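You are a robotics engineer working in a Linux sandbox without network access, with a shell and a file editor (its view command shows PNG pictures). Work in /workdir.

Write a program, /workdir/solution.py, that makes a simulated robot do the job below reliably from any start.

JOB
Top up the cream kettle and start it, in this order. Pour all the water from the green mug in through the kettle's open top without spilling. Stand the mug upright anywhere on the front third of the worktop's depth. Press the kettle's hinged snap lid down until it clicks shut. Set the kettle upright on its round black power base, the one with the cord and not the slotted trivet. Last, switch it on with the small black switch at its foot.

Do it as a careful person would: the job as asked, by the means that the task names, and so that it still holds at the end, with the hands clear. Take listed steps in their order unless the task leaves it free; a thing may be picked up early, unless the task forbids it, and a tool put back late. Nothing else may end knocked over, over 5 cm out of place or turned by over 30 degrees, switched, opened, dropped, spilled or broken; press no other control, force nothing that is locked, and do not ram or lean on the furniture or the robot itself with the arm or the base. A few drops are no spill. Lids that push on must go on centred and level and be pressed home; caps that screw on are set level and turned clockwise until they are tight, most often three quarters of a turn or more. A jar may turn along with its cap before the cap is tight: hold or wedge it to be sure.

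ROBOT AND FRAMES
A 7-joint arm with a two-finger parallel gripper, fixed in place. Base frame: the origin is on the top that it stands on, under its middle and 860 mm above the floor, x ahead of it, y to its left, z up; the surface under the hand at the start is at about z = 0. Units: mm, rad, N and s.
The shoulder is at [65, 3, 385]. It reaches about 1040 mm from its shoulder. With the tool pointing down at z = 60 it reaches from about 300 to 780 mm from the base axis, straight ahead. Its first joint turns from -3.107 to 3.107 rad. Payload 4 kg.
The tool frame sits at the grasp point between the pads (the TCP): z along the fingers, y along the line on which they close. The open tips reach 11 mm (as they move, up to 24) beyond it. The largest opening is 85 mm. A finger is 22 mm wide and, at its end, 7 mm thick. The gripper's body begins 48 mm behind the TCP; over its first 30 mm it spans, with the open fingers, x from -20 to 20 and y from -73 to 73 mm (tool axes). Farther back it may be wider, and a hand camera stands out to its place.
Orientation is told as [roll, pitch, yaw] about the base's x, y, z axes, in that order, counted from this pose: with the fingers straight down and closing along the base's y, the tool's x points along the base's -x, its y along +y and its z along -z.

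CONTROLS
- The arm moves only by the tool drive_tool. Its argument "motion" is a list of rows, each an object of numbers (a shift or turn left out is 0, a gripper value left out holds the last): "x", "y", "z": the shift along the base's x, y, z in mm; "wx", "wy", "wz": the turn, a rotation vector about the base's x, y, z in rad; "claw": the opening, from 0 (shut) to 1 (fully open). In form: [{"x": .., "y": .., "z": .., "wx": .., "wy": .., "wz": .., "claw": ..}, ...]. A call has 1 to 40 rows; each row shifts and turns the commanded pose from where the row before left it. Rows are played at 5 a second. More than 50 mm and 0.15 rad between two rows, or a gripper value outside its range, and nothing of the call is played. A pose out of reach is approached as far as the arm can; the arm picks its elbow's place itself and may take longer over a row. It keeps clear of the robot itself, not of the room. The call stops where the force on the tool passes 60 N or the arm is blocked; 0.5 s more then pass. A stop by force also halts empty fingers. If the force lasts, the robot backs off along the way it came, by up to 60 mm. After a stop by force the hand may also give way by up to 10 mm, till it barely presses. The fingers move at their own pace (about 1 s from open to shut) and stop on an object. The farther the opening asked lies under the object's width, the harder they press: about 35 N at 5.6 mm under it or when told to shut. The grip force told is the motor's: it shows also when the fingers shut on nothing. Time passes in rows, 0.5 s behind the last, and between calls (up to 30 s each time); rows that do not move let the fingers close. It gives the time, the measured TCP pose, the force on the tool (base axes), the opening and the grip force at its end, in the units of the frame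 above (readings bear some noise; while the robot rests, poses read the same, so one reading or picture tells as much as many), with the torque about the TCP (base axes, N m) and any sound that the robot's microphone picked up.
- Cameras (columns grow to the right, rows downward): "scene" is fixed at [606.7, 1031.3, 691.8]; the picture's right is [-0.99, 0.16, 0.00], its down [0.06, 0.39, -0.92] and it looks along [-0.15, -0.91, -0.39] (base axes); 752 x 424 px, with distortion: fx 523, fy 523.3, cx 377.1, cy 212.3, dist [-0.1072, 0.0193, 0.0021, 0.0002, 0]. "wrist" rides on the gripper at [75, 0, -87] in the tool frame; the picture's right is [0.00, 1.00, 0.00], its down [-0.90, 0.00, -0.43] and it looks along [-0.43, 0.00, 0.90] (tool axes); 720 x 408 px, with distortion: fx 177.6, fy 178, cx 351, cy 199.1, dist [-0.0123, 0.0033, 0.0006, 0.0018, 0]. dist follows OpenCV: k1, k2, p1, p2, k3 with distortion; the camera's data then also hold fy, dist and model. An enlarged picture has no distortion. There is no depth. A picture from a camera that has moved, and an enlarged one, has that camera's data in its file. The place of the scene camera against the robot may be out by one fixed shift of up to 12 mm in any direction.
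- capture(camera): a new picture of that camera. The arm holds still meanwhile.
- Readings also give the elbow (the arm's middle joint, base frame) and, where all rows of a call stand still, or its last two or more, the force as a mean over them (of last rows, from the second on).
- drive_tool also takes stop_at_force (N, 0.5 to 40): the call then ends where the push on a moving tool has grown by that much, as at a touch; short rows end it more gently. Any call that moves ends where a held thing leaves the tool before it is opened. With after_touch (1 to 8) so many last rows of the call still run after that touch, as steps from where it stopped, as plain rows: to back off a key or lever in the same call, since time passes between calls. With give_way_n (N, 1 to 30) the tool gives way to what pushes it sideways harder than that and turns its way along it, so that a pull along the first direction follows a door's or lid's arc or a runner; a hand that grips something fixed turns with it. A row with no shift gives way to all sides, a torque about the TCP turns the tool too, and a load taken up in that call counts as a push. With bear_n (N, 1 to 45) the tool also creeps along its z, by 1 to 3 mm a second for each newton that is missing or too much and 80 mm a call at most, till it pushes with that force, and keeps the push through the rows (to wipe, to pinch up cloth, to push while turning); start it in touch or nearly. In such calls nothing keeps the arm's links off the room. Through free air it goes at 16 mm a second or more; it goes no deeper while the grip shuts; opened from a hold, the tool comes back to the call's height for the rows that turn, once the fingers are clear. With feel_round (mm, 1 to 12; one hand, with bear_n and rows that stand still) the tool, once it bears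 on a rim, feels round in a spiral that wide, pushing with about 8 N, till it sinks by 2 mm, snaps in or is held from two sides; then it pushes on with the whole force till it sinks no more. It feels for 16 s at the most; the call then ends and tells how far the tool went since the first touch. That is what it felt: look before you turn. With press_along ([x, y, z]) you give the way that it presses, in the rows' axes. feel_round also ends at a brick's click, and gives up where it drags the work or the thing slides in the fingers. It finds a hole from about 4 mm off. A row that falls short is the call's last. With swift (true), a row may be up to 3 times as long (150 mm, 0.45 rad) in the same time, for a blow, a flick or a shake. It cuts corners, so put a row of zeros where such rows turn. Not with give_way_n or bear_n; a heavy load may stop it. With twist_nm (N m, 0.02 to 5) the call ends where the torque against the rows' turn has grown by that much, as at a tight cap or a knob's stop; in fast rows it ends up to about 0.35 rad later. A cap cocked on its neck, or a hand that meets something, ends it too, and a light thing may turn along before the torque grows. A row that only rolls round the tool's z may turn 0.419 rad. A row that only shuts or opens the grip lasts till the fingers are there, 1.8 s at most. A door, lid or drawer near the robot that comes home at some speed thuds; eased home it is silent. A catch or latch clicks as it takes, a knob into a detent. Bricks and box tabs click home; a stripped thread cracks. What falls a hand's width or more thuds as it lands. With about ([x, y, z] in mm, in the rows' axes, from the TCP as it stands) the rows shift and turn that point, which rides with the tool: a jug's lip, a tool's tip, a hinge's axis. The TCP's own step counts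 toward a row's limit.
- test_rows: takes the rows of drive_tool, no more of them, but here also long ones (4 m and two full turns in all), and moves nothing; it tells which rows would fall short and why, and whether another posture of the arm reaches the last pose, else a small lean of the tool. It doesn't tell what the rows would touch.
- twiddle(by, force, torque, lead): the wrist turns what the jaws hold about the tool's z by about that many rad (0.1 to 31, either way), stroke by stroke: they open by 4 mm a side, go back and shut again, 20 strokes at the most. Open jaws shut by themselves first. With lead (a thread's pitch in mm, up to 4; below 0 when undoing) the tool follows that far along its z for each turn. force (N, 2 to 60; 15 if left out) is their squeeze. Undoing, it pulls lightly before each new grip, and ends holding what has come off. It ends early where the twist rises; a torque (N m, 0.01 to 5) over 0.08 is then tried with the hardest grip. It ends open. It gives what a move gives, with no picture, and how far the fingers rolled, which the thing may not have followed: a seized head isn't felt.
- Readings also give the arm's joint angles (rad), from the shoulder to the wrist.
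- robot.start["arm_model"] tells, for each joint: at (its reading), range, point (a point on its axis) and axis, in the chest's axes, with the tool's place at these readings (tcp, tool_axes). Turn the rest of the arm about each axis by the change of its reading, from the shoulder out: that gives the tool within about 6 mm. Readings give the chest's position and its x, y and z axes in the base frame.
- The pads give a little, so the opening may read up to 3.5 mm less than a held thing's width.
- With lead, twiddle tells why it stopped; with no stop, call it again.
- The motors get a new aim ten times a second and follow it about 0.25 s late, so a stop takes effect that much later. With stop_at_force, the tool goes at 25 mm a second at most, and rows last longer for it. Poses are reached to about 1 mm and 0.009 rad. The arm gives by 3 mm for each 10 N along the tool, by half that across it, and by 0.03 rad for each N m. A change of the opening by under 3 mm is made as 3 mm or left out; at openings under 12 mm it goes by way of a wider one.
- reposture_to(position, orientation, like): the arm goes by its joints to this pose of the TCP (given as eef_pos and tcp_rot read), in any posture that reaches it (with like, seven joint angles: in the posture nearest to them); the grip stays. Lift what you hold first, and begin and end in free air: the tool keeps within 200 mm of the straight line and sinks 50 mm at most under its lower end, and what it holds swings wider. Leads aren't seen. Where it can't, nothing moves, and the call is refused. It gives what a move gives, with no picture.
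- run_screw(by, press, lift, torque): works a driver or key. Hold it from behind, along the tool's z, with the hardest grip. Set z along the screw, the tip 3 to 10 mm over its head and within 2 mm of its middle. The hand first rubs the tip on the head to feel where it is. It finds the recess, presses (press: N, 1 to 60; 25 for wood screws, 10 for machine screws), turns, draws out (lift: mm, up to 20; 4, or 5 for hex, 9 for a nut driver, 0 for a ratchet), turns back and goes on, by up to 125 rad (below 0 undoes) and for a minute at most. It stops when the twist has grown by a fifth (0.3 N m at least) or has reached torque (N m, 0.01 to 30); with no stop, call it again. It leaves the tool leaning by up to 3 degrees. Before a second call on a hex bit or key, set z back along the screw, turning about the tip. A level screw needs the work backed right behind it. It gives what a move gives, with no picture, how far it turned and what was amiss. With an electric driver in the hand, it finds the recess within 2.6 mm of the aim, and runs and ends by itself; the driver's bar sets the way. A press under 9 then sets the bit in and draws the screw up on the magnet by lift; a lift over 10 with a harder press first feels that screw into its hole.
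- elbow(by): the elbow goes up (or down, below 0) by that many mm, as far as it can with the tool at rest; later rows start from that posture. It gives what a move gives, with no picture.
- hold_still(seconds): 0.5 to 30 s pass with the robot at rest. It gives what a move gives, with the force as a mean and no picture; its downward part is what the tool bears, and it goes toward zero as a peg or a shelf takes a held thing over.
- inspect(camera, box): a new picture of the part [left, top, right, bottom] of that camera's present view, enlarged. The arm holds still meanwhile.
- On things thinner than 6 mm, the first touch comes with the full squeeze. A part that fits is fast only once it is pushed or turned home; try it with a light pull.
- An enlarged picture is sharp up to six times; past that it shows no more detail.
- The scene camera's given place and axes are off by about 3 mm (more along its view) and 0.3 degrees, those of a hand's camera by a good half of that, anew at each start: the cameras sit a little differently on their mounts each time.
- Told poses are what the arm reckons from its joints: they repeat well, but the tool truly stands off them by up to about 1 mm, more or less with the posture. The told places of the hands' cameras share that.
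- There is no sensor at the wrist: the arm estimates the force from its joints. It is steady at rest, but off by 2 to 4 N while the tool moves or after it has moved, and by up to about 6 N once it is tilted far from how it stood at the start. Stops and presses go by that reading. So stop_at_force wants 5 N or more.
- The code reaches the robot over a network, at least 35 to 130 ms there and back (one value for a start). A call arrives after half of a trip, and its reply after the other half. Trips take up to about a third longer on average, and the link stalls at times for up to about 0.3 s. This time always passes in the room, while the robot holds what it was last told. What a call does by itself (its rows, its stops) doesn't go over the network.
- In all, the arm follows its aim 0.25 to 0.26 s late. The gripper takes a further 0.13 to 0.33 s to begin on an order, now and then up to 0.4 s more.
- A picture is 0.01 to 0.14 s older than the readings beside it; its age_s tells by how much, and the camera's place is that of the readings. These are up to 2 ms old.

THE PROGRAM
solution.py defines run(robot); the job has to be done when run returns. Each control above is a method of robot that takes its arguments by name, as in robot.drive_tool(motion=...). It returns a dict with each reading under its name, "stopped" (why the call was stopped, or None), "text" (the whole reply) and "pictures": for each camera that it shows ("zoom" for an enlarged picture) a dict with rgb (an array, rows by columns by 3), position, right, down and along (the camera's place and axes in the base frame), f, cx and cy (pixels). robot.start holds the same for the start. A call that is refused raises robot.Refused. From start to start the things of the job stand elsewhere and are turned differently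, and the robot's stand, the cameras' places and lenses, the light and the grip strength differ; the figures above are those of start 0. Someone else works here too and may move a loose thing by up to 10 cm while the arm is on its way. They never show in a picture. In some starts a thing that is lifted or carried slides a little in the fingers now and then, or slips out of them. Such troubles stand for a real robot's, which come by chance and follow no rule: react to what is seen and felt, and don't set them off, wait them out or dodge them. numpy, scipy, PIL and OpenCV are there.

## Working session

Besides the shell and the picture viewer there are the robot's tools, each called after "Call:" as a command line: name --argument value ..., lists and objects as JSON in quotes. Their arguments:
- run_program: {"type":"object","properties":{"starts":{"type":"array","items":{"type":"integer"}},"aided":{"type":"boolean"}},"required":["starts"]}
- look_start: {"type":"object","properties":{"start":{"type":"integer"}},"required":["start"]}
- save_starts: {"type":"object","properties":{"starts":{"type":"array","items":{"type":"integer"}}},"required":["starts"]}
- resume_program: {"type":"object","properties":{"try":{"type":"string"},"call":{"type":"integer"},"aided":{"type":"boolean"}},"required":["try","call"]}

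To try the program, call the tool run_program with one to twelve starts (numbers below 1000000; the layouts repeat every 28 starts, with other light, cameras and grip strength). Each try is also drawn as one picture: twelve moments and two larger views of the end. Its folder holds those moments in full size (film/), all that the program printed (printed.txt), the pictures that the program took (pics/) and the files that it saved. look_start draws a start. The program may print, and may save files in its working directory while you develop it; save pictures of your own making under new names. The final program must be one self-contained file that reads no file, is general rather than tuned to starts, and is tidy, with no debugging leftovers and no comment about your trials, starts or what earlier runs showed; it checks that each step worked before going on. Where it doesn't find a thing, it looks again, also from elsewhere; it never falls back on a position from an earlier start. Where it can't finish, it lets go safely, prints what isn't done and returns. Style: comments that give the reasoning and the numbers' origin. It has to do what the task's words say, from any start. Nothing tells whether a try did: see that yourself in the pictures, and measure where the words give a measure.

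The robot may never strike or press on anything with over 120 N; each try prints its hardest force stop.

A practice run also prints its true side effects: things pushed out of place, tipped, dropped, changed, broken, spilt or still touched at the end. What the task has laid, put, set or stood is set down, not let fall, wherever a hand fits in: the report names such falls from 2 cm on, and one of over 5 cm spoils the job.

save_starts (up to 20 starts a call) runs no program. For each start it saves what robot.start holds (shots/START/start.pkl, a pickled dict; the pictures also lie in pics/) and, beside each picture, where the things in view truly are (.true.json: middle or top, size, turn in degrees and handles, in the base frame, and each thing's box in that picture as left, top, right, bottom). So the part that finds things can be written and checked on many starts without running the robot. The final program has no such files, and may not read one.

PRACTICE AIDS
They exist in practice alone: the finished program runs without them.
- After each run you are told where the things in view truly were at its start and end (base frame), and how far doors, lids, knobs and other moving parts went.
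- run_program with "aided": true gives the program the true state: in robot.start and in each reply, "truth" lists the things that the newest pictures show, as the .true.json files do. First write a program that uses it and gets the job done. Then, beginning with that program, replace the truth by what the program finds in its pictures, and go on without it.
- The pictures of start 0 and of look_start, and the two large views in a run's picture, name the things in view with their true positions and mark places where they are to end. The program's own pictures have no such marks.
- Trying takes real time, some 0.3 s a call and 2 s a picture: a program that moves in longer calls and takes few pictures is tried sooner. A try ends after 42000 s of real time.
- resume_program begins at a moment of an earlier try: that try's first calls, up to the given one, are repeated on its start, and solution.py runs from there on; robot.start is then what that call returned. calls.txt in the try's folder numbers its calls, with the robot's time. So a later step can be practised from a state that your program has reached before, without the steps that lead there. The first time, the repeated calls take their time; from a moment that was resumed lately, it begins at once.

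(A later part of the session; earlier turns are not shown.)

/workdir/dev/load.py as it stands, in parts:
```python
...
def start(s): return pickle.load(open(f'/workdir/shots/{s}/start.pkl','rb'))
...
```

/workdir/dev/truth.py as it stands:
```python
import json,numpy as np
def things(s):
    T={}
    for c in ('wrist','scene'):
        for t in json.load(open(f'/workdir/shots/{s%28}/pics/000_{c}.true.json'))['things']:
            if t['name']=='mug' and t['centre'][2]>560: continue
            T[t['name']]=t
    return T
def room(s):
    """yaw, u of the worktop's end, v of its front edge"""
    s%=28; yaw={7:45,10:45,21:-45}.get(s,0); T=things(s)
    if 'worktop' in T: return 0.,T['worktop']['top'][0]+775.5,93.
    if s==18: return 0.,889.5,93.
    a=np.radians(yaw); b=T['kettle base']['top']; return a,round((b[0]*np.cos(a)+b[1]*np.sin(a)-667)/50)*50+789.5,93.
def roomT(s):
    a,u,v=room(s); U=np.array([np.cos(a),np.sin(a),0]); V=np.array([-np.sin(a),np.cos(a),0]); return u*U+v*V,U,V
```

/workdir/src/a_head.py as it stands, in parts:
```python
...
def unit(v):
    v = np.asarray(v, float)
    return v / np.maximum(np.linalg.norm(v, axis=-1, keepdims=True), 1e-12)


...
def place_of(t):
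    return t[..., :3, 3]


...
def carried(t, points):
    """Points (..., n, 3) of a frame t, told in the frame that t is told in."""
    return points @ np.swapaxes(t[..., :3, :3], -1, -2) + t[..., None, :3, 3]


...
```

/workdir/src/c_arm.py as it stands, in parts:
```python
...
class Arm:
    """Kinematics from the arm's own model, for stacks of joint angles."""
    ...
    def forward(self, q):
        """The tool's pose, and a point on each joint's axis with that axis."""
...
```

Call:
run_program --starts '[319,235,2,13,7,21,1,4,5,6,8,10]' --aided true

```text
start 319: the program ran to its end; ended at 235 s after 133 calls; force stops 0; side effects: none; picture: runs/019_start319/film.png
truly, at the start (base frame, mm): mug middle [373.0, -10.0, 48.0], turned -76.0 degrees; kettle middle [581.0, 7.0, 98.0], turned -111.0 degrees; kettle lid middle [573.0, -13.0, 256.0], turned to 81.9 degrees (shut 0.0, open 82.0); kettle base top [717.0, -496.0, 17.0], turned 180.0 degrees; kettle switch middle [482.0, 20.0, 22.0], turned to -0.0 degrees (shut 0.0, open 14.0)
truly, at the end (base frame, mm): mug middle [237.0, -42.0, 48.0], turned -95.0 degrees; kettle middle [689.0, -508.0, 114.0], turned -154.0 degrees; kettle lid middle [714.0, -496.0, 215.0], turned to -0.0 degrees (shut 0.0, open 82.0); kettle switch middle [626.0, -432.0, 29.0], turned to 14.0 degrees (shut 0.0, open 14.0); aubergine middle [519.0, -350.0, 62.0], turned -168.0 degrees; kettle base middle [717.0, -496.0, 12.0], turned 160.0 degrees; aubergine middle [499.0, -235.0, 63.0], turned 172.0 degrees; kettle base plug middle [550.0, -631.0, 160.0], turned 180.0 degrees; wooden board middle [470.0, -290.0, 11.0], turned -177.0 degrees; kettle base cord middle [575.0, -604.0, 38.0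]; trivet middle [420.0, -525.0, 9.0], turned 180.0 degrees; onion middle [345.0, -350.0, 61.0], turned 180.0 degrees; garlic bulb middle [340.0, -240.0, 48.0], turned 180.0 degrees; top wide drawer middle [612.0, -96.0, -128.0], slid to 0.0 (shut 0.0, open 380.0)
truly, parts that move: kettle lid turns from 0 (shut) to 82 (open) degrees: 81.9 at the start, -0 to 81.9 on the way, -0 at the end; kettle switch turns from 0 (shut) to 14 (open) degrees: -0 at the start, -0 to 14 on the way, 14 at the end; top wide drawer slides from 0 (shut) to 380 (open) mm: 0 at the start, 0 to 0 on the way, 0 at the end; kitchen scale tare button slides from 0 (shut) to 2 (open) mm: -0 at the start, -0 to -0 on the way, -0 at the end
Done.
calls 133 real 857 cpu 9

start 235: the program ran to its end; ended at 186 s after 115 calls; force stops 0; side effects: kettle is still touched; picture: runs/019_start235/film.png
truly, at the start (base frame, mm): mug middle [373.0, -10.0, 48.0], turned -76.0 degrees; kettle middle [581.0, 7.0, 98.0], turned -111.0 degrees; kettle lid middle [573.0, -13.0, 256.0], turned to 81.9 degrees (shut 0.0, open 82.0); kettle base top [717.0, -496.0, 17.0], turned 180.0 degrees; kettle switch middle [482.0, 20.0, 22.0], turned to -0.0 degrees (shut 0.0, open 14.0)
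truly, at the end (base frame, mm): mug middle [240.0, -40.0, 48.0], turned -88.0 degrees; kettle middle [636.0, -485.0, 129.0], turned -162.0 degrees; kettle lid middle [672.0, -481.0, 227.0], turned to -0.0 degrees (shut 0.0, open 82.0); kettle base plug middle [550.0, -631.0, 160.0], turned 180.0 degrees; kettle base cord middle [575.0, -604.0, 38.0]; trivet middle [420.0, -525.0, 9.0], turned 180.0 degrees; aubergine middle [514.0, -355.0, 57.0], turned -155.0 degrees; kettle base middle [717.0, -497.0, 12.0], turned 160.0 degrees; wooden board middle [470.0, -290.0, 11.0], turned -177.0 degrees; onion middle [345.0, -350.0, 61.0], turned 180.0 degrees; aubergine middle [499.0, -235.0, 63.0], turned 172.0 degrees; garlic bulb middle [340.0, -240.0, 48.0], turned 180.0 degrees; serving bowl middle [180.0, -515.0, 38.0], turned 180.0 degrees
truly, parts that move: kettle lid turns from 0 (shut) to 82 (open) degrees: 81.9 at the start, -0 to 81.9 on the way, -0 at the end; kettle switch turns from 0 (shut) to 14 (open) degrees: -0 at the start, -0 to -0 on the way, 0 at the end; top wide drawer slides from 0 (shut) to 380 (open) mm: 0 at the start, 0 to 0 on the way, 0 at the end; kitchen scale tare button slides from 0 (shut) to 2 (open) mm: -0 at the start, -0 to -0 on the way, -0 at the end
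Trying to set the kettle on its base: a move fell short.
Trying to set the kettle on its base: a move was stopped: stopped in row 1: the arm was blocked; the commanded pose is now the measured one.
Trying to set the kettle on its base: a move was stopped: stopped in row 9: the arm was blocked; the commanded pose is now the measured one.
Trying to set the kettle on its base: there is no clear way to put the kettle down.
Trying to set the kettle on its base: there is no clear way to put the kettle down.
Trying to set the kettle on its base: there is no clear way to put the kettle down.
Not done: set the kettle on its base; switch it on
calls 115 real 772 cpu 15

start 2: the program ran to its end; ended at 249 s after 133 calls; force stops 0; side effects: none; picture: runs/019_start2/film.png
truly, at the start (base frame, mm): mug middle [399.0, -77.0, 48.0], turned 98.0 degrees; kettle middle [631.0, -6.0, 98.0], turned 131.0 degrees; worktop top [114.0, -32.0, 0.0], turned 180.0 degrees; kettle lid middle [617.0, 10.0, 256.0], turned to 81.9 degrees (shut 0.0, open 82.0); kettle base top [694.0, -500.0, 17.0], turned 113.0 degrees; kettle switch middle [688.0, 76.0, 22.0], turned to -0.0 degrees (shut 0.0, open 14.0)
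truly, at the end (base frame, mm): mug middle [268.0, -7.0, 48.0], turned 59.0 degrees; kettle middle [665.0, -513.0, 114.0], turned -152.0 degrees; worktop top [114.0, -32.0, 0.0], turned 180.0 degrees; kettle lid middle [690.0, -500.0, 215.0], turned to -0.0 degrees (shut 0.0, open 82.0); kettle switch middle [599.0, -440.0, 29.0], turned to 14.0 degrees (shut 0.0, open 14.0); aubergine middle [569.0, -350.0, 62.0], turned -168.0 degrees; kettle base cord middle [580.0, -544.0, 54.0]; kettle base middle [694.0, -500.0, 12.0], turned 93.0 degrees; aubergine middle [549.0, -235.0, 63.0], turned 172.0 degrees; wooden board middle [520.0, -290.0, 11.0], turned -177.0 degrees; trivet middle [470.0, -525.0, 9.0], turned 180.0 degrees; onion middle [395.0, -350.0, 61.0], turned 180.0 degrees; garlic bulb middle [390.0, -240.0, 48.0], turned 180.0 degrees; serving bowl middle [230.0, -515.0, 38.0], turned 180.0 degrees; kitchen scale middle [225.0, -285.0, 9.0], turned 180.0 degrees
truly, parts that move: kettle lid turns from 0 (shut) to 82 (open) degrees: 81.9 at the start, -0 to 81.9 on the way, -0 at the end; kettle switch turns from 0 (shut) to 14 (open) degrees: -0 at the start, -0 to 14 on the way, 14 at the end; kitchen scale tare button slides from 0 (shut) to 2 (open) mm: -0 at the start, -0 to -0 on the way, -0 at the end; top wide drawer slides from 0 (shut) to 380 (open) mm: 0 at the start, 0 to 0 on the way, 0 at the end
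Done.
calls 133 real 1060 cpu 15

start 13: the program ran to its end; ended at 110 s after 68 calls; force stops 0; side effects: mug tipped; spilled 129 ml or g; something was spilt; picture: runs/019_start13/film.png
truly, at the start (base frame, mm): mug middle [404.0, -25.0, 48.0], turned 145.0 degrees; kettle middle [808.0, -6.0, 98.0], turned -36.0 degrees; worktop top [164.0, -32.0, 0.0], turned 180.0 degrees; kettle lid middle [826.0, -18.0, 256.0], turned to 81.9 degrees (shut 0.0, open 82.0); kettle base top [699.0, -537.0, 17.0], turned 10.0 degrees; kettle switch middle [771.0, -98.0, 22.0], turned to -0.0 degrees (shut 0.0, open 14.0)
truly, at the end (base frame, mm): mug middle [431.0, -107.0, 31.0], turned -165.0 degrees; kettle middle [808.0, -6.0, 98.0], turned -36.0 degrees; worktop top [164.0, -32.0, 0.0], turned 180.0 degrees; kettle lid middle [826.0, -18.0, 256.0], turned to 81.9 degrees (shut 0.0, open 82.0); kettle base top [699.0, -537.0, 17.0], turned 10.0 degrees; kettle switch middle [771.0, -98.0, 22.0], turned to -0.0 degrees (shut 0.0, open 14.0)
truly, parts that move: kettle lid turns from 0 (shut) to 82 (open) degrees: 81.9 at the start, 81.9 to 81.9 on the way, 81.9 at the end; kettle switch turns from 0 (shut) to 14 (open) degrees: -0 at the start, -0 to -0 on the way, -0 at the end; kitchen scale tare button slides from 0 (shut) to 2 (open) mm: -0 at the start, -0 to -0 on the way, -0 at the end; top wide drawer slides from 0 (shut) to 380 (open) mm: 0 at the start, 0 to 0 on the way, 0 at the end
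Trying to pour the water: a move was stopped: stopped in row 7: the held thing left the tool; the commanded pose is now the measured one.
Trying to pour the water: the mug is not seen standing anywhere.
Trying to pour the water: the mug is not seen standing anywhere.
Trying to pour the water: the mug is not seen standing anywhere.
Trying to pour the water: the mug is not seen standing anywhere.
Trying to pour the water: the mug is not seen standing anywhere.
Not done: pour the water; stand the mug; shut the lid; set the kettle on its base; switch it on
calls 68 real 380 cpu 28

start 7: the program ran to its end; ended at 445 s after 221 calls; force stops 0; side effects: spilled 5 ml or g; aubergine was pushed out of place; aubergine was pushed out of place; kettle is still touched; something was spilt; picture: runs/019_start7/film.png
truly, at the start (base frame, mm): mug middle [314.0, 203.0, 48.0], turned -106.0 degrees; kettle middle [468.0, 484.0, 98.0], turned 136.0 degrees; kettle lid middle [452.0, 499.0, 256.0], turned to 81.9 degrees (shut 0.0, open 82.0); kettle base top [858.0, 156.0, 17.0], turned -135.0 degrees; kettle switch middle [517.0, 571.0, 22.0], turned to -0.0 degrees (shut 0.0, open 14.0)
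truly, at the end (base frame, mm): mug middle [257.0, 242.0, 48.0], turned -36.0 degrees; kettle middle [820.0, 112.0, 123.0], turned -108.0 degrees; kettle lid middle [840.0, 140.0, 222.0], turned to -0.0 degrees (shut 0.0, open 82.0); kettle switch middle [714.0, 119.0, 57.0], turned to 0.0 degrees (shut 0.0, open 14.0); kettle base plug middle [835.0, -57.0, 160.0], turned -135.0 degrees; kettle base cord middle [834.0, -20.0, 38.0]; kettle base middle [858.0, 156.0, 12.0], turned -155.0 degrees; trivet middle [668.0, -74.0, 9.0], turned -135.0 degrees; wooden board middle [537.0, 127.0, 11.0], turned -132.0 degrees; garlic bulb middle [410.0, 71.0, 48.0], turned -135.0 degrees; serving bowl middle [491.0, -237.0, 38.0], turned -135.0 degrees
truly, parts that move: kettle lid turns from 0 (shut) to 82 (open) degrees: 81.9 at the start, -0 to 81.9 on the way, -0 at the end; kettle switch turns from 0 (shut) to 14 (open) degrees: -0 at the start, -0 to -0 on the way, 0 at the end; kitchen scale tare button slides from 0 (shut) to 2 (open) mm: -0 at the start, -0 to -0 on the way, -0 at the end; top wide drawer slides from 0 (shut) to 380 (open) mm: 0 at the start, 0 to 0 on the way, 0 at the end
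Trying to set the kettle on its base: a move fell short.
Trying to set the kettle on its base: a move was stopped: stopped in row 4: the arm was blocked; the commanded pose is now the measured one.
Trying to set the kettle on its base: a move was stopped: stopped in row 14: the held thing left the tool; the commanded pose is now the measured one.
Trying to set the kettle on its base: a move fell short.
Trying to set the kettle on its base: a move was stopped: stopped in row 6: the arm was blocked; the commanded pose is now the measured one.
Trying to set the kettle on its base: a move was stopped: stopped in row 31: the arm was blocked; the commanded pose is now the measured one.
Not done: set the kettle on its base; switch it on
calls 221 real 1812 cpu 87

start 21: the program ran to its end; ended at 221 s after 120 calls; force stops 0; side effects: none; picture: runs/019_start21/film.png
truly, at the start (base frame, mm): mug middle [170.0, -224.0, 48.0], turned -98.0 degrees; kettle middle [391.0, -357.0, 98.0], turned 141.0 degrees; kettle lid middle [373.0, -344.0, 256.0], turned to 81.9 degrees (shut 0.0, open 82.0); kettle base top [121.0, -822.0, 17.0], turned 135.0 degrees; kettle switch middle [432.0, -267.0, 22.0], turned to -0.0 degrees (shut 0.0, open 14.0); aubergine middle [151.0, -484.0, 63.0], turned 127.0 degrees
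truly, at the end (base frame, mm): mug middle [125.0, -233.0, 48.0], turned -115.0 degrees; kettle middle [99.0, -799.0, 114.0], turned 136.0 degrees; kettle lid middle [119.0, -819.0, 215.0], turned to -0.0 degrees (shut 0.0, open 82.0); kettle switch middle [149.0, -714.0, 29.0], turned to 14.0 degrees (shut 0.0, open 14.0); aubergine middle [84.0, -580.0, 62.0], turned 147.0 degrees; kettle base middle [121.0, -822.0, 12.0], turned 115.0 degrees; aubergine middle [151.0, -484.0, 63.0], turned 127.0 degrees; wooden board middle [92.0, -502.0, 11.0], turned 138.0 degrees; kettle base plug middle [-93.0, -800.0, 160.0], turned 135.0 degrees; kettle base cord middle [-56.0, -799.0, 38.0]; trivet middle [-110.0, -633.0, 9.0], turned 135.0 degrees; onion middle [-39.0, -456.0, 61.0], turned 135.0 degrees; garlic bulb middle [35.0, -375.0, 48.0], turned 135.0 degrees; top wide drawer middle [330.0, -466.0, -128.0], slid to 0.0 (shut 0.0, open 380.0)
truly, parts that move: kettle lid turns from 0 (shut) to 82 (open) degrees: 81.9 at the start, -0 to 81.9 on the way, -0 at the end; kettle switch turns from 0 (shut) to 14 (open) degrees: -0 at the start, -0 to 14 on the way, 14 at the end; kitchen scale tare button slides from 0 (shut) to 2 (open) mm: -0 at the start, -0 to -0 on the way, -0 at the end; top wide drawer slides from 0 (shut) to 380 (open) mm: 0 at the start, 0 to 0 on the way, 0 at the end
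Done.
calls 120 real 884 cpu 10

start 1: the program ran to its end; ended at 258 s after 134 calls; force stops 0; side effects: none; picture: runs/019_start1/film.png
truly, at the start (base frame, mm): mug middle [323.0, 38.0, 48.0], turned 21.0 degrees; kettle middle [499.0, 3.0, 98.0], turned 83.0 degrees; kettle lid middle [501.0, 25.0, 256.0], turned to 81.9 degrees (shut 0.0, open 82.0); kettle base top [717.0, -496.0, 17.0], turned 180.0 degrees; kettle switch middle [598.0, 14.0, 22.0], turned to -0.0 degrees (shut 0.0, open 14.0)
truly, at the end (base frame, mm): mug middle [257.0, -20.0, 48.0], turned 8.0 degrees; kettle middle [690.0, -481.0, 114.0], turned 157.0 degrees; kettle lid middle [716.0, -492.0, 215.0], turned to -0.0 degrees (shut 0.0, open 82.0); kettle switch middle [706.0, -384.0, 29.0], turned to 14.0 degrees (shut 0.0, open 14.0); aubergine middle [519.0, -350.0, 62.0], turned -168.0 degrees; kettle base middle [717.0, -496.0, 12.0], turned 160.0 degrees; aubergine middle [499.0, -235.0, 63.0], turned 172.0 degrees; wooden board middle [470.0, -290.0, 11.0], turned -177.0 degrees; kettle base plug middle [550.0, -631.0, 160.0], turned 180.0 degrees; kettle base cord middle [575.0, -604.0, 38.0]; trivet middle [420.0, -525.0, 9.0], turned 180.0 degrees; onion middle [345.0, -350.0, 61.0], turned 180.0 degrees; garlic bulb middle [340.0, -240.0, 48.0], turned 180.0 degrees; top wide drawer middle [612.0, -96.0, -128.0], slid to 0.0 (shut 0.0, open 380.0)
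truly, parts that move: kettle lid turns from 0 (shut) to 82 (open) degrees: 81.9 at the start, -0 to 81.9 on the way, -0 at the end; kettle switch turns from 0 (shut) to 14 (open) degrees: -0 at the start, -0 to 14 on the way, 14 at the end; kitchen scale tare button slides from 0 (shut) to 2 (open) mm: -0 at the start, -0 to -0 on the way, -0 at the end; top wide drawer slides from 0 (shut) to 380 (open) mm: 0 at the start, 0 to 0 on the way, 0 at the end
Done.
calls 134 real 1003 cpu 18

start 4: the program ran to its end; ended at 360 s after 179 calls; force stops 0; side effects: none; picture: runs/019_start4/film.png
truly, at the start (base frame, mm): mug middle [320.0, -89.0, 48.0], turned 179.0 degrees; kettle middle [557.0, 2.0, 98.0], turned 5.0 degrees; kettle lid middle [579.0, 5.0, 256.0], turned to 81.9 degrees (shut 0.0, open 82.0); kettle base top [717.0, -496.0, 17.0], turned -180.0 degrees; kettle switch middle [589.0, -92.0, 22.0], turned to -0.0 degrees (shut 0.0, open 14.0); aubergine middle [499.0, -235.0, 63.0], turned 172.0 degrees
truly, at the end (base frame, mm): mug middle [219.0, -26.0, 48.0], turned -173.0 degrees; kettle middle [559.0, 2.0, 98.0], turned 5.0 degrees; worktop top [64.0, -32.0, 0.0], turned -180.0 degrees; kettle lid middle [531.0, 1.0, 199.0], turned to -0.0 degrees (shut 0.0, open 82.0); kettle base top [717.0, -496.0, 17.0], turned -180.0 degrees; aubergine middle [499.0, -235.0, 63.0], turned 172.0 degrees; garlic bulb middle [340.0, -240.0, 48.0], turned -180.0 degrees
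truly, parts that move: kettle lid turns from 0 (shut) to 82 (open) degrees: 81.9 at the start, -0 to 81.9 on the way, -0 at the end; kettle switch turns from 0 (shut) to 14 (open) degrees: -0 at the start, -0 to -0 on the way, 0 at the end; top wide drawer slides from 0 (shut) to 380 (open) mm: 0 at the start, 0 to 0 on the way, 0 at the end; kitchen scale tare button slides from 0 (shut) to 2 (open) mm: -0 at the start, -0 to -0 on the way, -0 at the end; left cupboard door turns from 0 (shut) to 92 (open) degrees: 0 at the start, 0 to 0 on the way, 0 at the end
Trying to shut the lid: a move fell short.
Trying to shut the lid: the lid did not click.
Trying to shut the lid: a move fell short.
Trying to shut the lid: a move fell short.
Trying to shut the lid: a move fell short.
Trying to shut the lid: the lid did not click.
Not done: shut the lid; set the kettle on its base; switch it on
calls 179 real 1185 cpu 38

start 5: the program ran to its end; ended at 300 s after 147 calls; force stops 0; side effects: none; picture: runs/019_start5/film.png
truly, at the start (base frame, mm): mug middle [314.0, -32.0, 48.0], turned 164.0 degrees; kettle middle [571.0, -25.0, 98.0], turned 83.0 degrees; kettle lid middle [573.0, -3.0, 256.0], turned to 81.9 degrees (shut 0.0, open 82.0); kettle base top [717.0, -496.0, 17.0], turned 180.0 degrees; kettle switch middle [670.0, -14.0, 22.0], turned to -0.0 degrees (shut 0.0, open 14.0)
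truly, at the end (base frame, mm): mug middle [245.0, -42.0, 48.0], turned -63.0 degrees; kettle middle [690.0, -481.0, 114.0], turned 155.0 degrees; kettle lid middle [715.0, -494.0, 215.0], turned to -0.0 degrees (shut 0.0, open 82.0); kettle switch middle [709.0, -385.0, 29.0], turned to 14.0 degrees (shut 0.0, open 14.0); aubergine middle [519.0, -350.0, 62.0], turned -168.0 degrees; kettle base middle [717.0, -496.0, 12.0], turned 160.0 degrees; aubergine middle [499.0, -235.0, 63.0], turned 172.0 degrees; wooden board middle [470.0, -290.0, 11.0], turned -177.0 degrees; kettle base plug middle [550.0, -631.0, 160.0], turned 180.0 degrees; kettle base cord middle [575.0, -604.0, 38.0]; trivet middle [420.0, -525.0, 9.0], turned 180.0 degrees; onion middle [345.0, -350.0, 61.0], turned 180.0 degrees; garlic bulb middle [340.0, -240.0, 48.0], turned 180.0 degrees
truly, parts that move: kettle lid turns from 0 (shut) to 82 (open) degrees: 81.9 at the start, -0 to 81.9 on the way, -0 at the end; kettle switch turns from 0 (shut) to 14 (open) degrees: -0 at the start, -0 to 14 on the way, 14 at the end; kitchen scale tare button slides from 0 (shut) to 2 (open) mm: -0 at the start, -0 to -0 on the way, -0 at the end; top wide drawer slides from 0 (shut) to 380 (open) mm: 0 at the start, 0 to 0 on the way, 0 at the end
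Done.
calls 147 real 1171 cpu 46

start 6: the program ran to its end; ended at 242 s after 127 calls; force stops 0; side effects: none; picture: runs/019_start6/film.png
truly, at the start (base frame, mm): mug middle [370.0, 28.0, 48.0], turned -172.0 degrees; kettle middle [669.0, -26.0, 98.0], turned -161.0 degrees; worktop top [114.0, -32.0, 0.0], turned 180.0 degrees; kettle lid middle [649.0, -33.0, 256.0], turned to 81.9 degrees (shut 0.0, open 82.0); kettle base top [784.0, -538.0, 17.0], turned 102.0 degrees; kettle switch middle [615.0, 57.0, 22.0], turned to -0.0 degrees (shut 0.0, open 14.0)
truly, at the end (base frame, mm): mug middle [310.0, -42.0, 48.0], turned -113.0 degrees; kettle middle [754.0, -546.0, 114.0], turned -157.0 degrees; worktop top [114.0, -32.0, 0.0], turned 180.0 degrees; kettle lid middle [780.0, -536.0, 215.0], turned to -0.0 degrees (shut 0.0, open 82.0); kettle switch middle [696.0, -467.0, 29.0], turned to 14.0 degrees (shut 0.0, open 14.0); aubergine middle [569.0, -350.0, 62.0], turned -168.0 degrees; kettle base cord middle [633.0, -548.0, 51.0]; kettle base plug middle [600.0, -631.0, 160.0], turned 180.0 degrees; kettle base middle [784.0, -538.0, 12.0], turned 82.0 degrees; aubergine middle [549.0, -235.0, 63.0], turned 172.0 degrees; wooden board middle [520.0, -290.0, 11.0], turned -177.0 degrees; trivet middle [470.0, -525.0, 9.0], turned 180.0 degrees; onion middle [395.0, -350.0, 61.0], turned 180.0 degrees; garlic bulb middle [390.0, -240.0, 48.0], turned 180.0 degrees
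truly, parts that move: kettle lid turns from 0 (shut) to 82 (open) degrees: 81.9 at the start, -0 to 81.9 on the way, -0 at the end; kettle switch turns from 0 (shut) to 14 (open) degrees: -0 at the start, -0 to 14 on the way, 14 at the end; top wide drawer slides from 0 (shut) to 380 (open) mm: 0 at the start, 0 to 0 on the way, 0 at the end; kitchen scale tare button slides from 0 (shut) to 2 (open) mm: -0 at the start, -0 to -0 on the way, -0 at the end
Done.
calls 127 real 1167 cpu 30

start 8: the program ran to its end; ended at 358 s after 187 calls; force stops 0; side effects: none; picture: runs/019_start8/film.png
truly, at the start (base frame, mm): mug middle [363.0, -58.0, 48.0], turned 169.0 degrees; kettle middle [793.0, 15.0, 98.0], turned 162.0 degrees; worktop top [114.0, -32.0, 0.0], turned 180.0 degrees; kettle lid middle [772.0, 22.0, 256.0], turned to 81.9 degrees (shut 0.0, open 82.0); kettle base top [767.0, -496.0, 17.0], turned 180.0 degrees; kettle switch middle [800.0, 115.0, 22.0], turned to -0.0 degrees (shut 0.0, open 14.0)
truly, at the end (base frame, mm): mug middle [394.0, -33.0, 48.0], turned -140.0 degrees; kettle middle [741.0, -512.0, 114.0], turned -144.0 degrees; worktop top [114.0, -32.0, 0.0], turned 180.0 degrees; kettle lid middle [764.0, -496.0, 215.0], turned to -0.0 degrees (shut 0.0, open 82.0); kettle switch middle [666.0, -449.0, 29.0], turned to 14.0 degrees (shut 0.0, open 14.0); aubergine middle [569.0, -350.0, 62.0], turned -168.0 degrees; kettle base middle [767.0, -496.0, 12.0], turned 160.0 degrees; kettle base plug middle [600.0, -631.0, 160.0], turned 180.0 degrees; aubergine middle [549.0, -235.0, 63.0], turned 172.0 degrees; kettle base cord middle [625.0, -604.0, 38.0]; wooden board middle [520.0, -290.0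, 11.0], turned -177.0 degrees; trivet middle [470.0, -525.0, 9.0], turned 180.0 degrees; onion middle [395.0, -350.0, 61.0], turned 180.0 degrees; garlic bulb middle [390.0, -240.0, 48.0], turned 180.0 degrees; top wide drawer middle [662.0, -96.0, -128.0], slid to 0.0 (shut 0.0, open 380.0)
truly, parts that move: kettle lid turns from 0 (shut) to 82 (open) degrees: 81.9 at the start, -0 to 81.9 on the way, -0 at the end; kettle switch turns from 0 (shut) to 14 (open) degrees: -0 at the start, -0 to 14 on the way, 14 at the end; kitchen scale tare button slides from 0 (shut) to 2 (open) mm: -0 at the start, -0 to -0 on the way, -0 at the end; top wide drawer slides from 0 (shut) to 380 (open) mm: 0 at the start, 0 to 0 on the way, 0 at the end
Trying to set the kettle on its base: a move fell short.
Done.
calls 187 real 1328 cpu 27

start 10: the program ran to its end; ended at 297 s after 143 calls; force stops 0; side effects: none; picture: runs/019_start10/film.png
truly, at the start (base frame, mm): mug middle [284.0, 215.0, 48.0], turned -175.0 degrees; kettle middle [418.0, 401.0, 98.0], turned 20.0 degrees; kettle lid middle [438.0, 409.0, 256.0], turned to 81.9 degrees (shut 0.0, open 82.0); kettle base top [858.0, 156.0, 17.0], turned -135.0 degrees; kettle switch middle [474.0, 318.0, 22.0], turned to -0.0 degrees (shut 0.0, open 14.0); tumbler middle [679.0, -113.0, 626.0], turned -135.0 degrees; onion middle [491.0, -4.0, 61.0], turned -135.0 degrees
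truly, at the end (base frame, mm): mug middle [220.0, 161.0, 48.0], turned -35.0 degrees; kettle middle [851.0, 127.0, 114.0], turned -107.0 degrees; kettle lid middle [860.0, 153.0, 215.0], turned to -0.0 degrees (shut 0.0, open 82.0); kettle switch middle [753.0, 132.0, 29.0], turned to 14.0 degrees (shut 0.0, open 14.0); aubergine middle [615.0, 120.0, 62.0], turned -123.0 degrees; kettle base middle [858.0, 156.0, 12.0], turned -155.0 degrees; aubergine middle [519.0, 187.0, 63.0], turned -143.0 degrees; kettle base plug middle [835.0, -57.0, 160.0], turned -135.0 degrees; wooden board middle [537.0, 127.0, 11.0], turned -132.0 degrees; kettle base cord middle [834.0, -21.0, 38.0]; trivet middle [668.0, -74.0, 9.0], turned -135.0 degrees; onion middle [491.0, -4.0, 61.0], turned -135.0 degrees; garlic bulb middle [410.0, 71.0, 48.0], turned -135.0 degrees; top wide drawer middle [501.0, 365.0, -128.0], slid to 0.0 (shut 0.0, open 380.0)
truly, parts that move: kettle lid turns from 0 (shut) to 82 (open) degrees: 81.9 at the start, -0 to 81.9 on the way, -0 at the end; kettle switch turns from 0 (shut) to 14 (open) degrees: -0 at the start, -0 to 14 on the way, 14 at the end; top wide drawer slides from 0 (shut) to 380 (open) mm: 0 at the start, 0 to 0 on the way, 0 at the end; kitchen scale tare button slides from 0 (shut) to 2 (open) mm: -0 at the start, -0 to -0 on the way, -0 at the end
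Done.
calls 143 real 1210 cpu 89
```

```bash
cd /workdir; echo == 13; sed -n 1,40p runs/019_start13/spy.txt | cut -c1-230; echo == 235; grep -n "" runs/019_start235/spy.txt | sed -n '38,75p' | cut -c1-250
```

```text
== 13
  11 grasp drive 26.4 [425 -66 150] F [-2 -1  1] w 85.2 0   
  12 grasp drive 30.5 [419 -36  67] F [-2 -1  0] w 85.2 0   
  13 shift drive 32.2 [419 -36  67] F [-2 -1  1] w 78.4 41   
  14 shift drive 33.9 [419 -36  92] F [-1  0 -6] w 78.4 42   [(mug, [[404, -25, 72], 145, 0])]
   hold mug d [ 0.  0. -1.] [ 0.  0. -0.] tilt 0
  17 shift drive 38.1 [427 -22  91] F [ 0  1 -5] w 77.6 39   [(mug, [[413, -37, 71], -127, 1])]
  18 shift drive 39.7 [427 -22  77] F [ 1  0 -6] w 77.6 38   [(mug, [[414, -37, 57], -127, 1])]
  19 shift drive 42.2 [427 -22  68] F [-1  0 -5] w 77.6 38 stopped in row 10: the force on the tool changed by as much   [(mug, [[414, -37, 48], -127, 1])]
  20 shift drive 43.4 [427 -22  68] F [ 0  0 -3] w 85.2 0   [(mug, [[414, -37, 48], -127, 0])]
  21 let_go drive 47.7 [457 -19 153] F [ 1 -1 -2] w 85.2 0   
  33 grasp drive 74.8 [405  68  71] F [ 2  5 -6] w 85.2 0   
  34 grasp drive 79.0 [424 -17  50] F [ 1  5 -5] w 85.2 0   
  35 pour drive 80.8 [424 -17  50] F [ 2  5 -5] w 76.4 42   [(mug, [[415, -37, 48], -127, 0])]
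  36 pour drive 82.6 [425 -17  74] F [ -1   4 -11] w 76.4 42   [(mug, [[415, -37, 71], -128, 0])]
  37 pour drive 84.5 [424 -17 203] F [ 0  4 -8] w 24.8 2 stopped in row 7: the held thing left the tool; the commande  [(mug, [[431, -107, 31], -165, 89])]
  38 free_hand drive 87.5 [404  69 245] F [ 3  4 -7] w 0.0 27   
  44 view drive 101.6 [667 -99 506] F [-1 -1  0] w 85.2 0   
== 235
38:  94 grasp drive 157.7 [449  17 155] F [ 0 -2 -4] w 46.5 0   
39:  95 grasp drive 161.9 [491 -55 122] F [ 1 -2 -5] w 46.5 0   
40:  96 seat_kett drive 163.4 [491 -55 122] F [ 3 -1 -4] w 24.0 42   [(kettle, [[568, -4, 98], -149, 0])]
41:  97 seat_kett drive 166.3 [491 -55 138] F [  1  -2 -19] w 27.9 42   [(kettle, [[568, -7, 110], -151, 2])]
42:  98 seat_kett drive 169.1 [491 -56 272] F [  0  -3 -20] w 28.5 43   [(kettle, [[568, -9, 243], -152, 2])]
43:  99 check_hol captu [(kettle, [[568, -9, 242], -152, 3])]
44:  100 check_hol captu [(kettle, [[568, -9, 243], -152, 3])]
45:   hold kettle d [-4. -3. -4.] [ 2.  2. -1.] tilt 3
46:  101 seat_kett drive 175.8 [ 604 -547  239] F [  1  -3 -19] w 28.8 42   [(kettle, [[681, -502, 210], -154, 4])]
47:  102 free_hand captu [(kettle, [[681, -501, 206], -154, 4])]
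48:  103 free_hand captu [(kettle, [[680, -501, 200], -154, 4])]
49:   hold kettle d [ -5.   4. -11.] [1. 1. 1.] tilt 5
50:  104 put_down drive 177.2 [ 586 -534  153] F [ -1  -3 -17] w 28.8 42 stopped in row 1: the arm was blocked; the commanded pose is  [(kettle, [[666, -497, 122], -159, 5])]
51:  106 free_hand captu [(kettle, [[666, -498, 122], -159, 5])]
52:   hold kettle d [ 13. -18.  12.] [-5. -4. -5.] tilt 5
53:  107 put_down drive 180.2 [ 553 -517  154] F [ -1  -3 -21] w 27.9 41 stopped in row 9: the arm was blocked; the commanded pose is  [(kettle, [[635, -485, 123], -163, 4])]
54:  108 free_hand captu [(kettle, [[635, -486, 124], -163, 5])]
55:  109 free_hand captu [(kettle, [[636, -487, 126], -163, 5])]
56:   hold kettle d [  5. -14.   1.] [-4. -1. -4.] tilt 5
57:  110 free_hand captu [(kettle, [[636, -485, 129], -162, 6])]
58:   hold kettle d [-1.  3.  4.] [1. 1. 1.] tilt 6
59:   hold kettle d [-0.  0.  0.] [0. 0. 0.] tilt 6
60:   hold kettle d [-0.  0.  0.] [ 0.  0. -0.] tilt 6
```

```bash
cd /workdir; echo == 4; grep -n "" runs/019_start4/spy.txt | sed -n '24,50p' | cut -c1-220; echo == 8;  grep -n "" runs/019_start8/spy.txt | sed -n '42,80p' | cut -c1-220
```

```text
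== 4
24:  60 retreat drive 136.9 [504  31 386] F [ 3 -3 -1] w 76.8 44   [(mug, [[500, 8, 383], -112, 1])]
25:  61 stand_mug captu [(mug, [[500, 8, 383], -112, 0])]
26:   hold mug d [-1.  0. -0.] [-1.  1.  0.] tilt 0
27:  63 put_down drive 144.3 [240 -18  75] F [ 3 -4 -1] w 76.8 43   [(mug, [[219, -26, 72], -172, 1])]
28:  64 put_down drive 145.8 [240 -18  60] F [ 3 -4 -1] w 76.8 43   [(mug, [[219, -27, 57], -172, 0])]
29:  65 put_down drive 148.5 [240 -18  51] F [ 3 -4  0] w 76.8 43 stopped in row 10: the force on the tool changed by as much   [(mug, [[219, -26, 48], -172, 0])]
30:  66 put_down drive 149.5 [240 -18  52] F [ 4 -5  2] w 85.3 0   [(mug, [[219, -26, 48], -173, 0])]
31:  67 let_go drive 153.7 [287  56  74] F [ 3 -4  1] w 85.3 0   
32:  74 come_to drive 164.4 [648  15 387] F [0 1 2] w 0.0 37   
33:  77 shut_lid drive 167.0 [650   7 299] F [0 1 2] w 0.0 36   
34:  78 shut_lid drive 171.2 [558  -2 298] F [1 2 2] w 0.0 36   [(lid, 3)]
35:  79 shut_lid drive 172.6 [557   2 358] F [0 0 3] w 0.0 36   
36:  85 press drive 177.4 [514  -5 278] F [2 0 2] w 0.0 36   
37:  86 shut_lid drive 182.5 [514  -6 255] F [-1  2  6] w 0.0 35 stopped in row 23: the force on the tool changed by as much   
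38:  87 press drive 184.3 [514  -5 278] F [1 2 1] w 0.0 36   
39:  88 shut_lid drive 191.2 [514  -5 251] F [-9  0 34] w 0.0 35  click [(kettle, [[558, 2, 98], 5, 0]), (lid, 0)]
40:  89 press drive 193.0 [515  -5 262] F [0 0 2] w 0.0 37   
41:  90 retreat drive 195.2 [516   4 368] F [0 2 1] w 0.0 36   
42:  92 view drive 198.7 [551  51 423] F [ 0 -1  2] w 85.3 0   
43:  99 come_to drive 205.1 [520   2 368] F [2 1 2] w 0.0 33   
44:  102 press drive 207.7 [513  -5 279] F [1 0 2] w 0.0 33   
45:  103 shut_lid drive 213.3 [513  -4 251] F [0 0 5] w 0.0 35 stopped in row 25: the force on the tool changed by as much   
46:  104 press drive 215.1 [513  -5 279] F [ 1 -1  1] w 0.0 33   
47:  105 shut_lid drive 222.1 [512  -6 251] F [0 0 5] w 0.0 35 stopped in row 31: the force on the tool changed by as much   
48:  106 press drive 223.9 [513  -4 278] F [1 0 2] w 0.0 32   
49:  107 retreat drive 226.0 [520   2 368] F [2 0 2] w 0.0 33   
50:  116 view drive 246.5 [567 -99 506] F [1 1 2] w 85.3 0   
== 8
42:  98 grasp drive 184.2 [723  39 274] F [ 0 -1 -1] w 46.4 0   
43:  99 grasp drive 188.4 [729  36 183] F [ 0 -1  1] w 46.4 0   
44:  100 shift drive 190.0 [729  36 183] F [ 0 -1  1] w 23.6 43   [(kettle, [[793, 16, 98], 162, 0])]
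45:  101 shift drive 194.8 [557  11 193] F [ 2  0 -5] w 24.0 44   [(kettle, [[627, -15, 98], 160, 0])]
46:  102 shift drive 196.6 [556  11 193] F [-2  0 12] w 24.0 44   
47:  103 shift drive 198.7 [555  11 193] F [ 0 -1 -1] w 45.6 0   [(kettle, [[626, -15, 98], 160, 0])]
48:  104 let_go drive 202.9 [548  13 271] F [ 2 -2 -2] w 45.6 0   
49:  113 grasp drive 213.5 [561  87 166] F [ 0 -1 -2] w 45.6 0   
50:  114 grasp drive 217.7 [536  13 122] F [-1  0  0] w 45.6 0   
51:  115 seat_kett drive 219.3 [536  12 122] F [ 0 -2  0] w 24.4 42   [(kettle, [[624, -14, 98], 161, 0])]
52:  116 seat_kett drive 221.5 [534  13 137] F [ -3  -1 -18] w 27.6 44   [(kettle, [[621, -16, 110], 158, 2])]
53:  117 seat_kett drive 225.1 [537  13 273] F [  0   0 -17] w 31.6 42   [(kettle, [[618, -16, 227], 154, 7])]
54:   hold kettle d [-3. -4. -9.] [ 3. -3. -7.] tilt 7
55:  120 seat_kett drive 233.5 [ 670 -572  273] F [  1  -3 -15] w 30.4 44   [(kettle, [[739, -513, 232], -145, 8])]
56:  121 free_hand captu [(kettle, [[739, -513, 232], -145, 7])]
57:  122 free_hand captu [(kettle, [[740, -513, 232], -145, 7])]
58:   hold kettle d [-7.  4. -7.] [ 3.  7. -0.] tilt 7
59:  123 put_down drive 241.4 [594 -69 173] F [  0  -2 -15] w 30.4 44   [(kettle, [[678, -30, 133], -160, 6])]
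60:  124 put_down drive 244.3 [595 -69 148] F [  1  -2 -14] w 30.4 44   [(kettle, [[678, -29, 107], -160, 5])]
61:  125 put_down drive 246.8 [594 -69 141] F [  2  -3 -14] w 30.0 43 stopped in row 9: the force on the tool changed by as much a  [(kettle, [[680, -32, 102], -161, 4])]
62:  126 put_down drive 248.8 [595 -68 139] F [ 1 -4  1] w 46.4 0   [(kettle, [[681, -32, 98], -156, 0])]
63:  127 put_down drive 250.9 [596 -70 122] F [ 0 -2  1] w 46.4 0   
64:  128 put_down drive 251.8 [596 -70 122] F [ 0 -2  1] w 46.4 0   
65:  129 let_go drive 256.0 [570   3 167] F [ 1 -2 -2] w 46.4 0   
66:  137 view drive 273.5 [617 -99 506] F [ 2 -1  0] w 85.2 0   
67:  153 come_to drive 295.7 [562   3 155] F [-1 -3  0] w 46.4 0   
68:  156 grasp drive 297.2 [562   3 155] F [-1 -4  0] w 46.4 0   
69:  157 grasp drive 301.4 [595 -75 122] F [ 0 -1  0] w 46.4 0   
70:  158 seat_kett drive 303.0 [595 -74 122] F [ 1 -1  1] w 23.2 44   [(kettle, [[679, -32, 98], -156, 1])]
71:  159 seat_kett drive 306.0 [596 -74 138] F [  1  -3 -16] w 28.4 44   [(kettle, [[679, -35, 107], -158, 3])]
72:  160 seat_kett drive 308.8 [597 -74 273] F [  0  -4 -16] w 28.8 44   [(kettle, [[679, -34, 243], -157, 2])]
73:  161 check_hol captu [(kettle, [[679, -33, 243], -157, 2])]
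74:   hold kettle d [-4.  0. -3.] [ 2.  1. -1.] tilt 2
75:  163 seat_kett drive 315.3 [ 668 -571  272] F [  0  -2 -15] w 30.8 44   [(kettle, [[739, -515, 232], -145, 4])]
76:   hold kettle d [-2.  1. -7.] [2. 1. 0.] tilt 4
77:  166 carry drive 319.5 [ 667 -571  201] F [  1  -2 -16] w 30.8 43   [(kettle, [[740, -512, 167], -144, 1])]
78:   hold kettle d [-1.  3.  1.] [0. 0. 1.] tilt 1
79:  169 carry drive 321.6 [ 667 -571  174] F [  1  -2 -14] w 30.8 44   [(kettle, [[740, -513, 140], -144, 1])]
80:  170 seat_kett drive 323.6 [ 667 -570  158] F [  0  -4 -14] w 30.8 43   [(kettle, [[741, -512, 124], -144, 1])]
```

```bash
cd /workdir; export OMP_NUM_THREADS=1 OPENBLAS_NUM_THREADS=1; sed -n '98,108p' runs/019_start235/calls.txt | cut -c1-260; cat > dev/t15.py <<'E'
exec(open('/workdir/dev/load.py').read())
for d in sys.argv[1:]:
    s=int(d.split('start')[1]); arm=Arm(start(s%28)); print(d)
    for f in sorted(glob.glob(d+'/look*.pkl')):
        L=pickle.load(open(f,'rb'))
        c=[c for c in L['calls'] if c[0]=='in_hand' and c[1]=='kettle']
        if not c or c[0][3] is None: continue
        k=c[0][3]; tool,pts,ax=arm.forward(L['q']); com=carried(k,np.array([[8,0,70.]]))[0]
        tq=(np.cross(com-pts,[0,0,-15])*ax).sum(-1)/1000
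        sh,el,wr,tc=pts[1],pts[3],pts[5],place_of(tool); u=unit(tc-wr)
        ms=[(1.16,sh+(el-sh)*.25,1),(1.16,sh+(el-sh)*.9,2),(.93,el+(wr-el)*.4,3),(.68,el+(wr-el)*.9,4),(.68,wr+u*50,5),(.5,wr+u*130,6),(1.,wr+u*220,6)]
        g=np.array([sum(np.cross(p-pts[j],[0,0,-9.81*m])@ax[j] for m,p,l in ms if l>=j) for j in range(7)])/1000
        print('  ',L['call'],place_of(L['tool']).round(),'q',L['q'],'load',tq.round(1),'tot',(tq+g).round(1))
E
python dev/t15.py runs/019_start235 runs/019_start8 runs/019_start7 runs/019_start319 runs/019_start6 runs/019_start10 runs/019_start21| cut -c1-230
```

```text
98 169.1 s drive_tool
99 169.1 s capture
100 169.2 s capture
101 175.8 s drive_tool
102 175.9 s capture
103 175.9 s capture
104 177.2 s drive_tool
105 177.2 s capture
106 177.3 s capture
107 180.2 s drive_tool
108 180.3 s capture
runs/019_start235
   100 [491. -56. 272.] q [ 0.28  0.82 -0.44  2.19 -1.64 -1.54  0.02] load [ 0.   7.6 -1.4  2.2 -1.2  4.2  1.6] tot [ 0.  24.4 -0.7  3.7 -1.7  7.   1.6]
   103 [ 604. -547.  239.] q [-0.61  0.97  0.02  1.65 -0.66 -0.75  0.17] load [ 0.  12.1 -0.3  6.9 -0.2  3.8  1.5] tot [ 0.  36.9 -1.1 14.3 -0.8  6.6  1.5]
   106 [ 586. -534.  153.] q [-0.59  1.08  0.05  1.66 -0.65 -0.73  0.12] load [ 0.  11.9 -0.6  6.3 -0.   3.9  1.5] tot [ 0.  36.8 -1.9 12.6 -0.4  6.6  1.5]
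   109 [ 553. -517.  154.] q [-0.57  1.01  0.1   1.77 -0.62 -0.68  0.08] load [ 0.  11.4 -0.9  6.1  0.2  3.9  1.4] tot [ 0.  35.1 -2.4 11.9 -0.1  6.6  1.4]
   111 [ 553. -517.  154.] q [-0.57  1.01  0.1   1.77 -0.62 -0.68  0.08] load [ 0.  11.4 -0.8  6.1  0.2  3.9  1.4] tot [ 0.  35.1 -2.4 11.9 -0.1  6.5  1.4]
   113 [ 553. -517.  154.] q [-0.57  1.01  0.1   1.77 -0.62 -0.68  0.08] load [ 0.  11.4 -0.8  6.1  0.2  3.9  1.4] tot [ 0.  35.1 -2.4 11.9 -0.1  6.5  1.4]
   115 [ 553. -517.  154.] q [-0.57  1.01  0.1   1.77 -0.62 -0.68  0.08] load [ 0.  11.4 -0.8  6.1  0.2  3.9  1.4] tot [ 0.  35.1 -2.4 11.9 -0.1  6.5  1.4]
runs/019_start8
   119 [537.  13. 273.] q [ 0.83  1.19  0.95  1.14  0.07  1.62 -2.14] load [ 0.   5.6 -6.   1.8 -4.1 -1.   1.4] tot [  0.   28.6 -13.4   6.2  -6.5  -2.1   1.4]
   122 [ 670. -572.  273.] q [-0.17  1.23  1.17  1.45  0.73 -0.64 -1.86] load [ 0.  11.6 -5.1  3.8  3.8  0.5  1.5] tot [  0.   36.3 -14.9   8.8   5.5   0.4   1.5]
   162 [597. -74. 273.] q [ 1.14  1.31  1.31  1.85  0.01  0.48 -1.72] load [ 0.   3.7 -8.4  1.5 -0.5  0.7  1.6] tot [  0.   20.4 -19.1   3.4  -1.9   0.7   1.6]
   165 [ 668. -571.  272.] q [-0.09  1.3   1.17  1.5   0.35 -0.51 -1.6 ] load [ 0.  11.1 -6.2  3.5  3.4  1.2  1.6] tot [  0.   35.2 -16.7   7.7   4.8   1.7   1.6]
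   168 [ 667. -571.  201.] q [-0.09  1.49  1.2   1.49  0.14 -0.6  -1.63] load [ 0.  11.1 -6.3  2.2  3.8  1.4  1.7] tot [  0.   35.3 -17.3   4.2   5.4   1.9   1.7]
runs/019_start7
   123 [404. 350. 273.] q [ 1.22  0.89 -0.16  1.5  -2.15 -1.54  0.29] load [ 0.   8.2 -2.7  2.9 -3.   2.9  1.4] tot [ 0.  30.3 -3.1  8.5 -4.6  5.1  1.4]
   126 [837.  35. 256.] q [ 0.1   0.88  0.04  1.67 -0.14 -0.53 -0.34] load [ 0.  11.9  0.9  7.   0.8  4.2  1.5] tot [ 0.  36.4  0.7 15.2  0.8  7.   1.5]
   129 [807.  28. 180.] q [ 0.07  0.97  0.02  1.73 -0.12 -0.6  -0.36] load [ 0.  11.7  1.1  6.5  0.6  4.3  1.4] tot [ 0.  36.   1.2 13.3  0.5  7.   1.4]
   165 [348. 380. 271.] q [ 1.56  1.1   0.56  1.09  0.32  1.71 -2.58] load [ 0.   6.6 -4.9  2.1 -3.9 -1.8  1.4] tot [ 0.  30.6 -9.9  7.8 -6.  -3.5  1.4]
   168 [746. 108. 280.] q [ 0.79  1.19  0.68  0.9   0.49  1.23 -2.2 ] load [ 0.  10.  -6.1  4.7 -3.5 -0.1  1.5] tot [  0.   36.7 -12.6  11.9  -6.   -0.7   1.5]
   171 [742. 104. 183.] q [ 0.78  1.37  0.68  0.84  0.46  1.22 -2.31] load [ 0.   9.9 -6.4  3.7 -3.4 -0.7  1.5] tot [  0.   37.2 -13.    9.7  -5.9  -1.6   1.5]
   174 [727.  93. 190.] q [ 0.8   1.37  0.69  0.89  0.48  1.24 -2.27] load [ 0.   9.3 -6.4  3.3 -3.4 -1.   1.3] tot [  0.   36.1 -13.3   8.9  -5.9  -2.1   1.3]
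   217 [387. 362. 272.] q [ 1.34  0.97  0.09  1.27 -2.41 -1.63  0.38] load [ 0.   7.7 -3.6  2.7 -3.4  2.4  1.5] tot [ 0.  31.2 -5.7  8.8 -5.2  4.5  1.5]
   220 [815.  27. 155.] q [ 0.21  1.    0.16  1.61 -0.32 -0.35 -0.31] load [ 0.  11.8 -0.2  6.4  0.8  3.7  1.3] tot [ 0.  36.9 -1.7 13.8  0.8  6.2  1.3]
runs/019_start319
   106 [521. -88. 275.] q [ 1.28  1.27  1.34  2.22  0.06  0.13 -2.09] load [ 0.   1.9 -7.6  1.4  0.9  0.6  1.5] tot [  0.   15.2 -16.8   2.5   0.5   0.6   1.5]
   109 [ 611. -552.  280.] q [ 0.03  1.43  1.38  1.72  0.32 -0.67 -2.16] load [ 0.   9.5 -7.4  1.7  4.1  0.4  1.6] tot [  0.   30.9 -19.1   3.4   5.9   0.3   1.6]
   112 [ 609. -552.  200.] q [ 0.06  1.67  1.39  1.68  0.06 -0.59 -2.17] load [ 0.   9.3 -7.8 -0.2  3.9  0.2  1.7] tot [  0.   30.4 -19.9  -1.4   5.6  -0.    1.7]
runs/019_start6
   102 [582. -62. 274.] q [ 1.15  1.29  1.29  1.8   0.04  0.62 -2.07] load [ 0.   3.4 -8.2  1.5 -1.3  0.4  1.5] tot [  0.   20.4 -18.8   3.5  -3.    0.2   1.5]
   105 [ 672. -586.  278.] q [-0.07  1.33  1.17  1.38  0.24 -0.23 -1.9 ] load [ 0.  11.2 -6.9  3.6  2.5  1.3  1.6] tot [  0.   36.  -17.8   7.7   3.2   1.8   1.6]
   108 [ 672. -586.  201.] q [-0.03  1.6   1.31  1.35  0.09 -0.25 -2.1 ] load [ 0.  10.9 -7.6  1.   2.7  0.5  1.6] tot [  0.   35.5 -19.3   1.6   3.4   0.5   1.6]
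runs/019_start10
   117 [505. 437. 271.] q [ 0.23  0.94 -0.18  1.38  2.1  -1.15 -1.15] load [0.  6.4 3.8 1.7 3.1 3.  1.5] tot [ 0.  30.1  7.8  8.8  5.1  4.6  1.5]
   120 [820.  37. 271.] q [ 0.69  0.98  0.81  1.6  -0.07 -0.12 -0.98] load [ 0.  10.5 -4.7  5.9  1.7  3.5  1.4] tot [  0.   33.2 -12.2  13.1   1.9   5.5   1.4]
   123 [825.  37. 193.] q [ 0.62  1.09  0.72  1.55 -0.14 -0.15 -1.03] load [ 0.  11.  -4.5  5.6  1.7  3.6  1.4] tot [  0.   35.  -11.7  12.1   1.9   5.6   1.4]
runs/019_start21
   93 [ 315. -302.  271.] q [ 0.41  1.06  0.95  1.9   0.41  0.97 -2.32] load [ 0.   2.5 -6.1  1.  -2.3 -1.9  1.6] tot [  0.   18.4 -13.5   3.   -4.3  -3.6   1.6]
   96 [  30. -738.  275.] q [-0.72  1.24  1.09  1.5   0.7   0.25 -2.15] load [ 0.   8.7 -8.   3.7  0.5 -1.1  1.6] tot [  0.   30.9 -18.7   7.9  -0.2  -2.3   1.6]
   99 [  30. -740.  192.] q [-0.71  1.46  1.13  1.45  0.59  0.23 -2.27] load [ 0.   8.6 -8.5  1.8  0.7 -1.6  1.7] tot [  0.   31.1 -19.9   3.6   0.   -3.    1.7]
```

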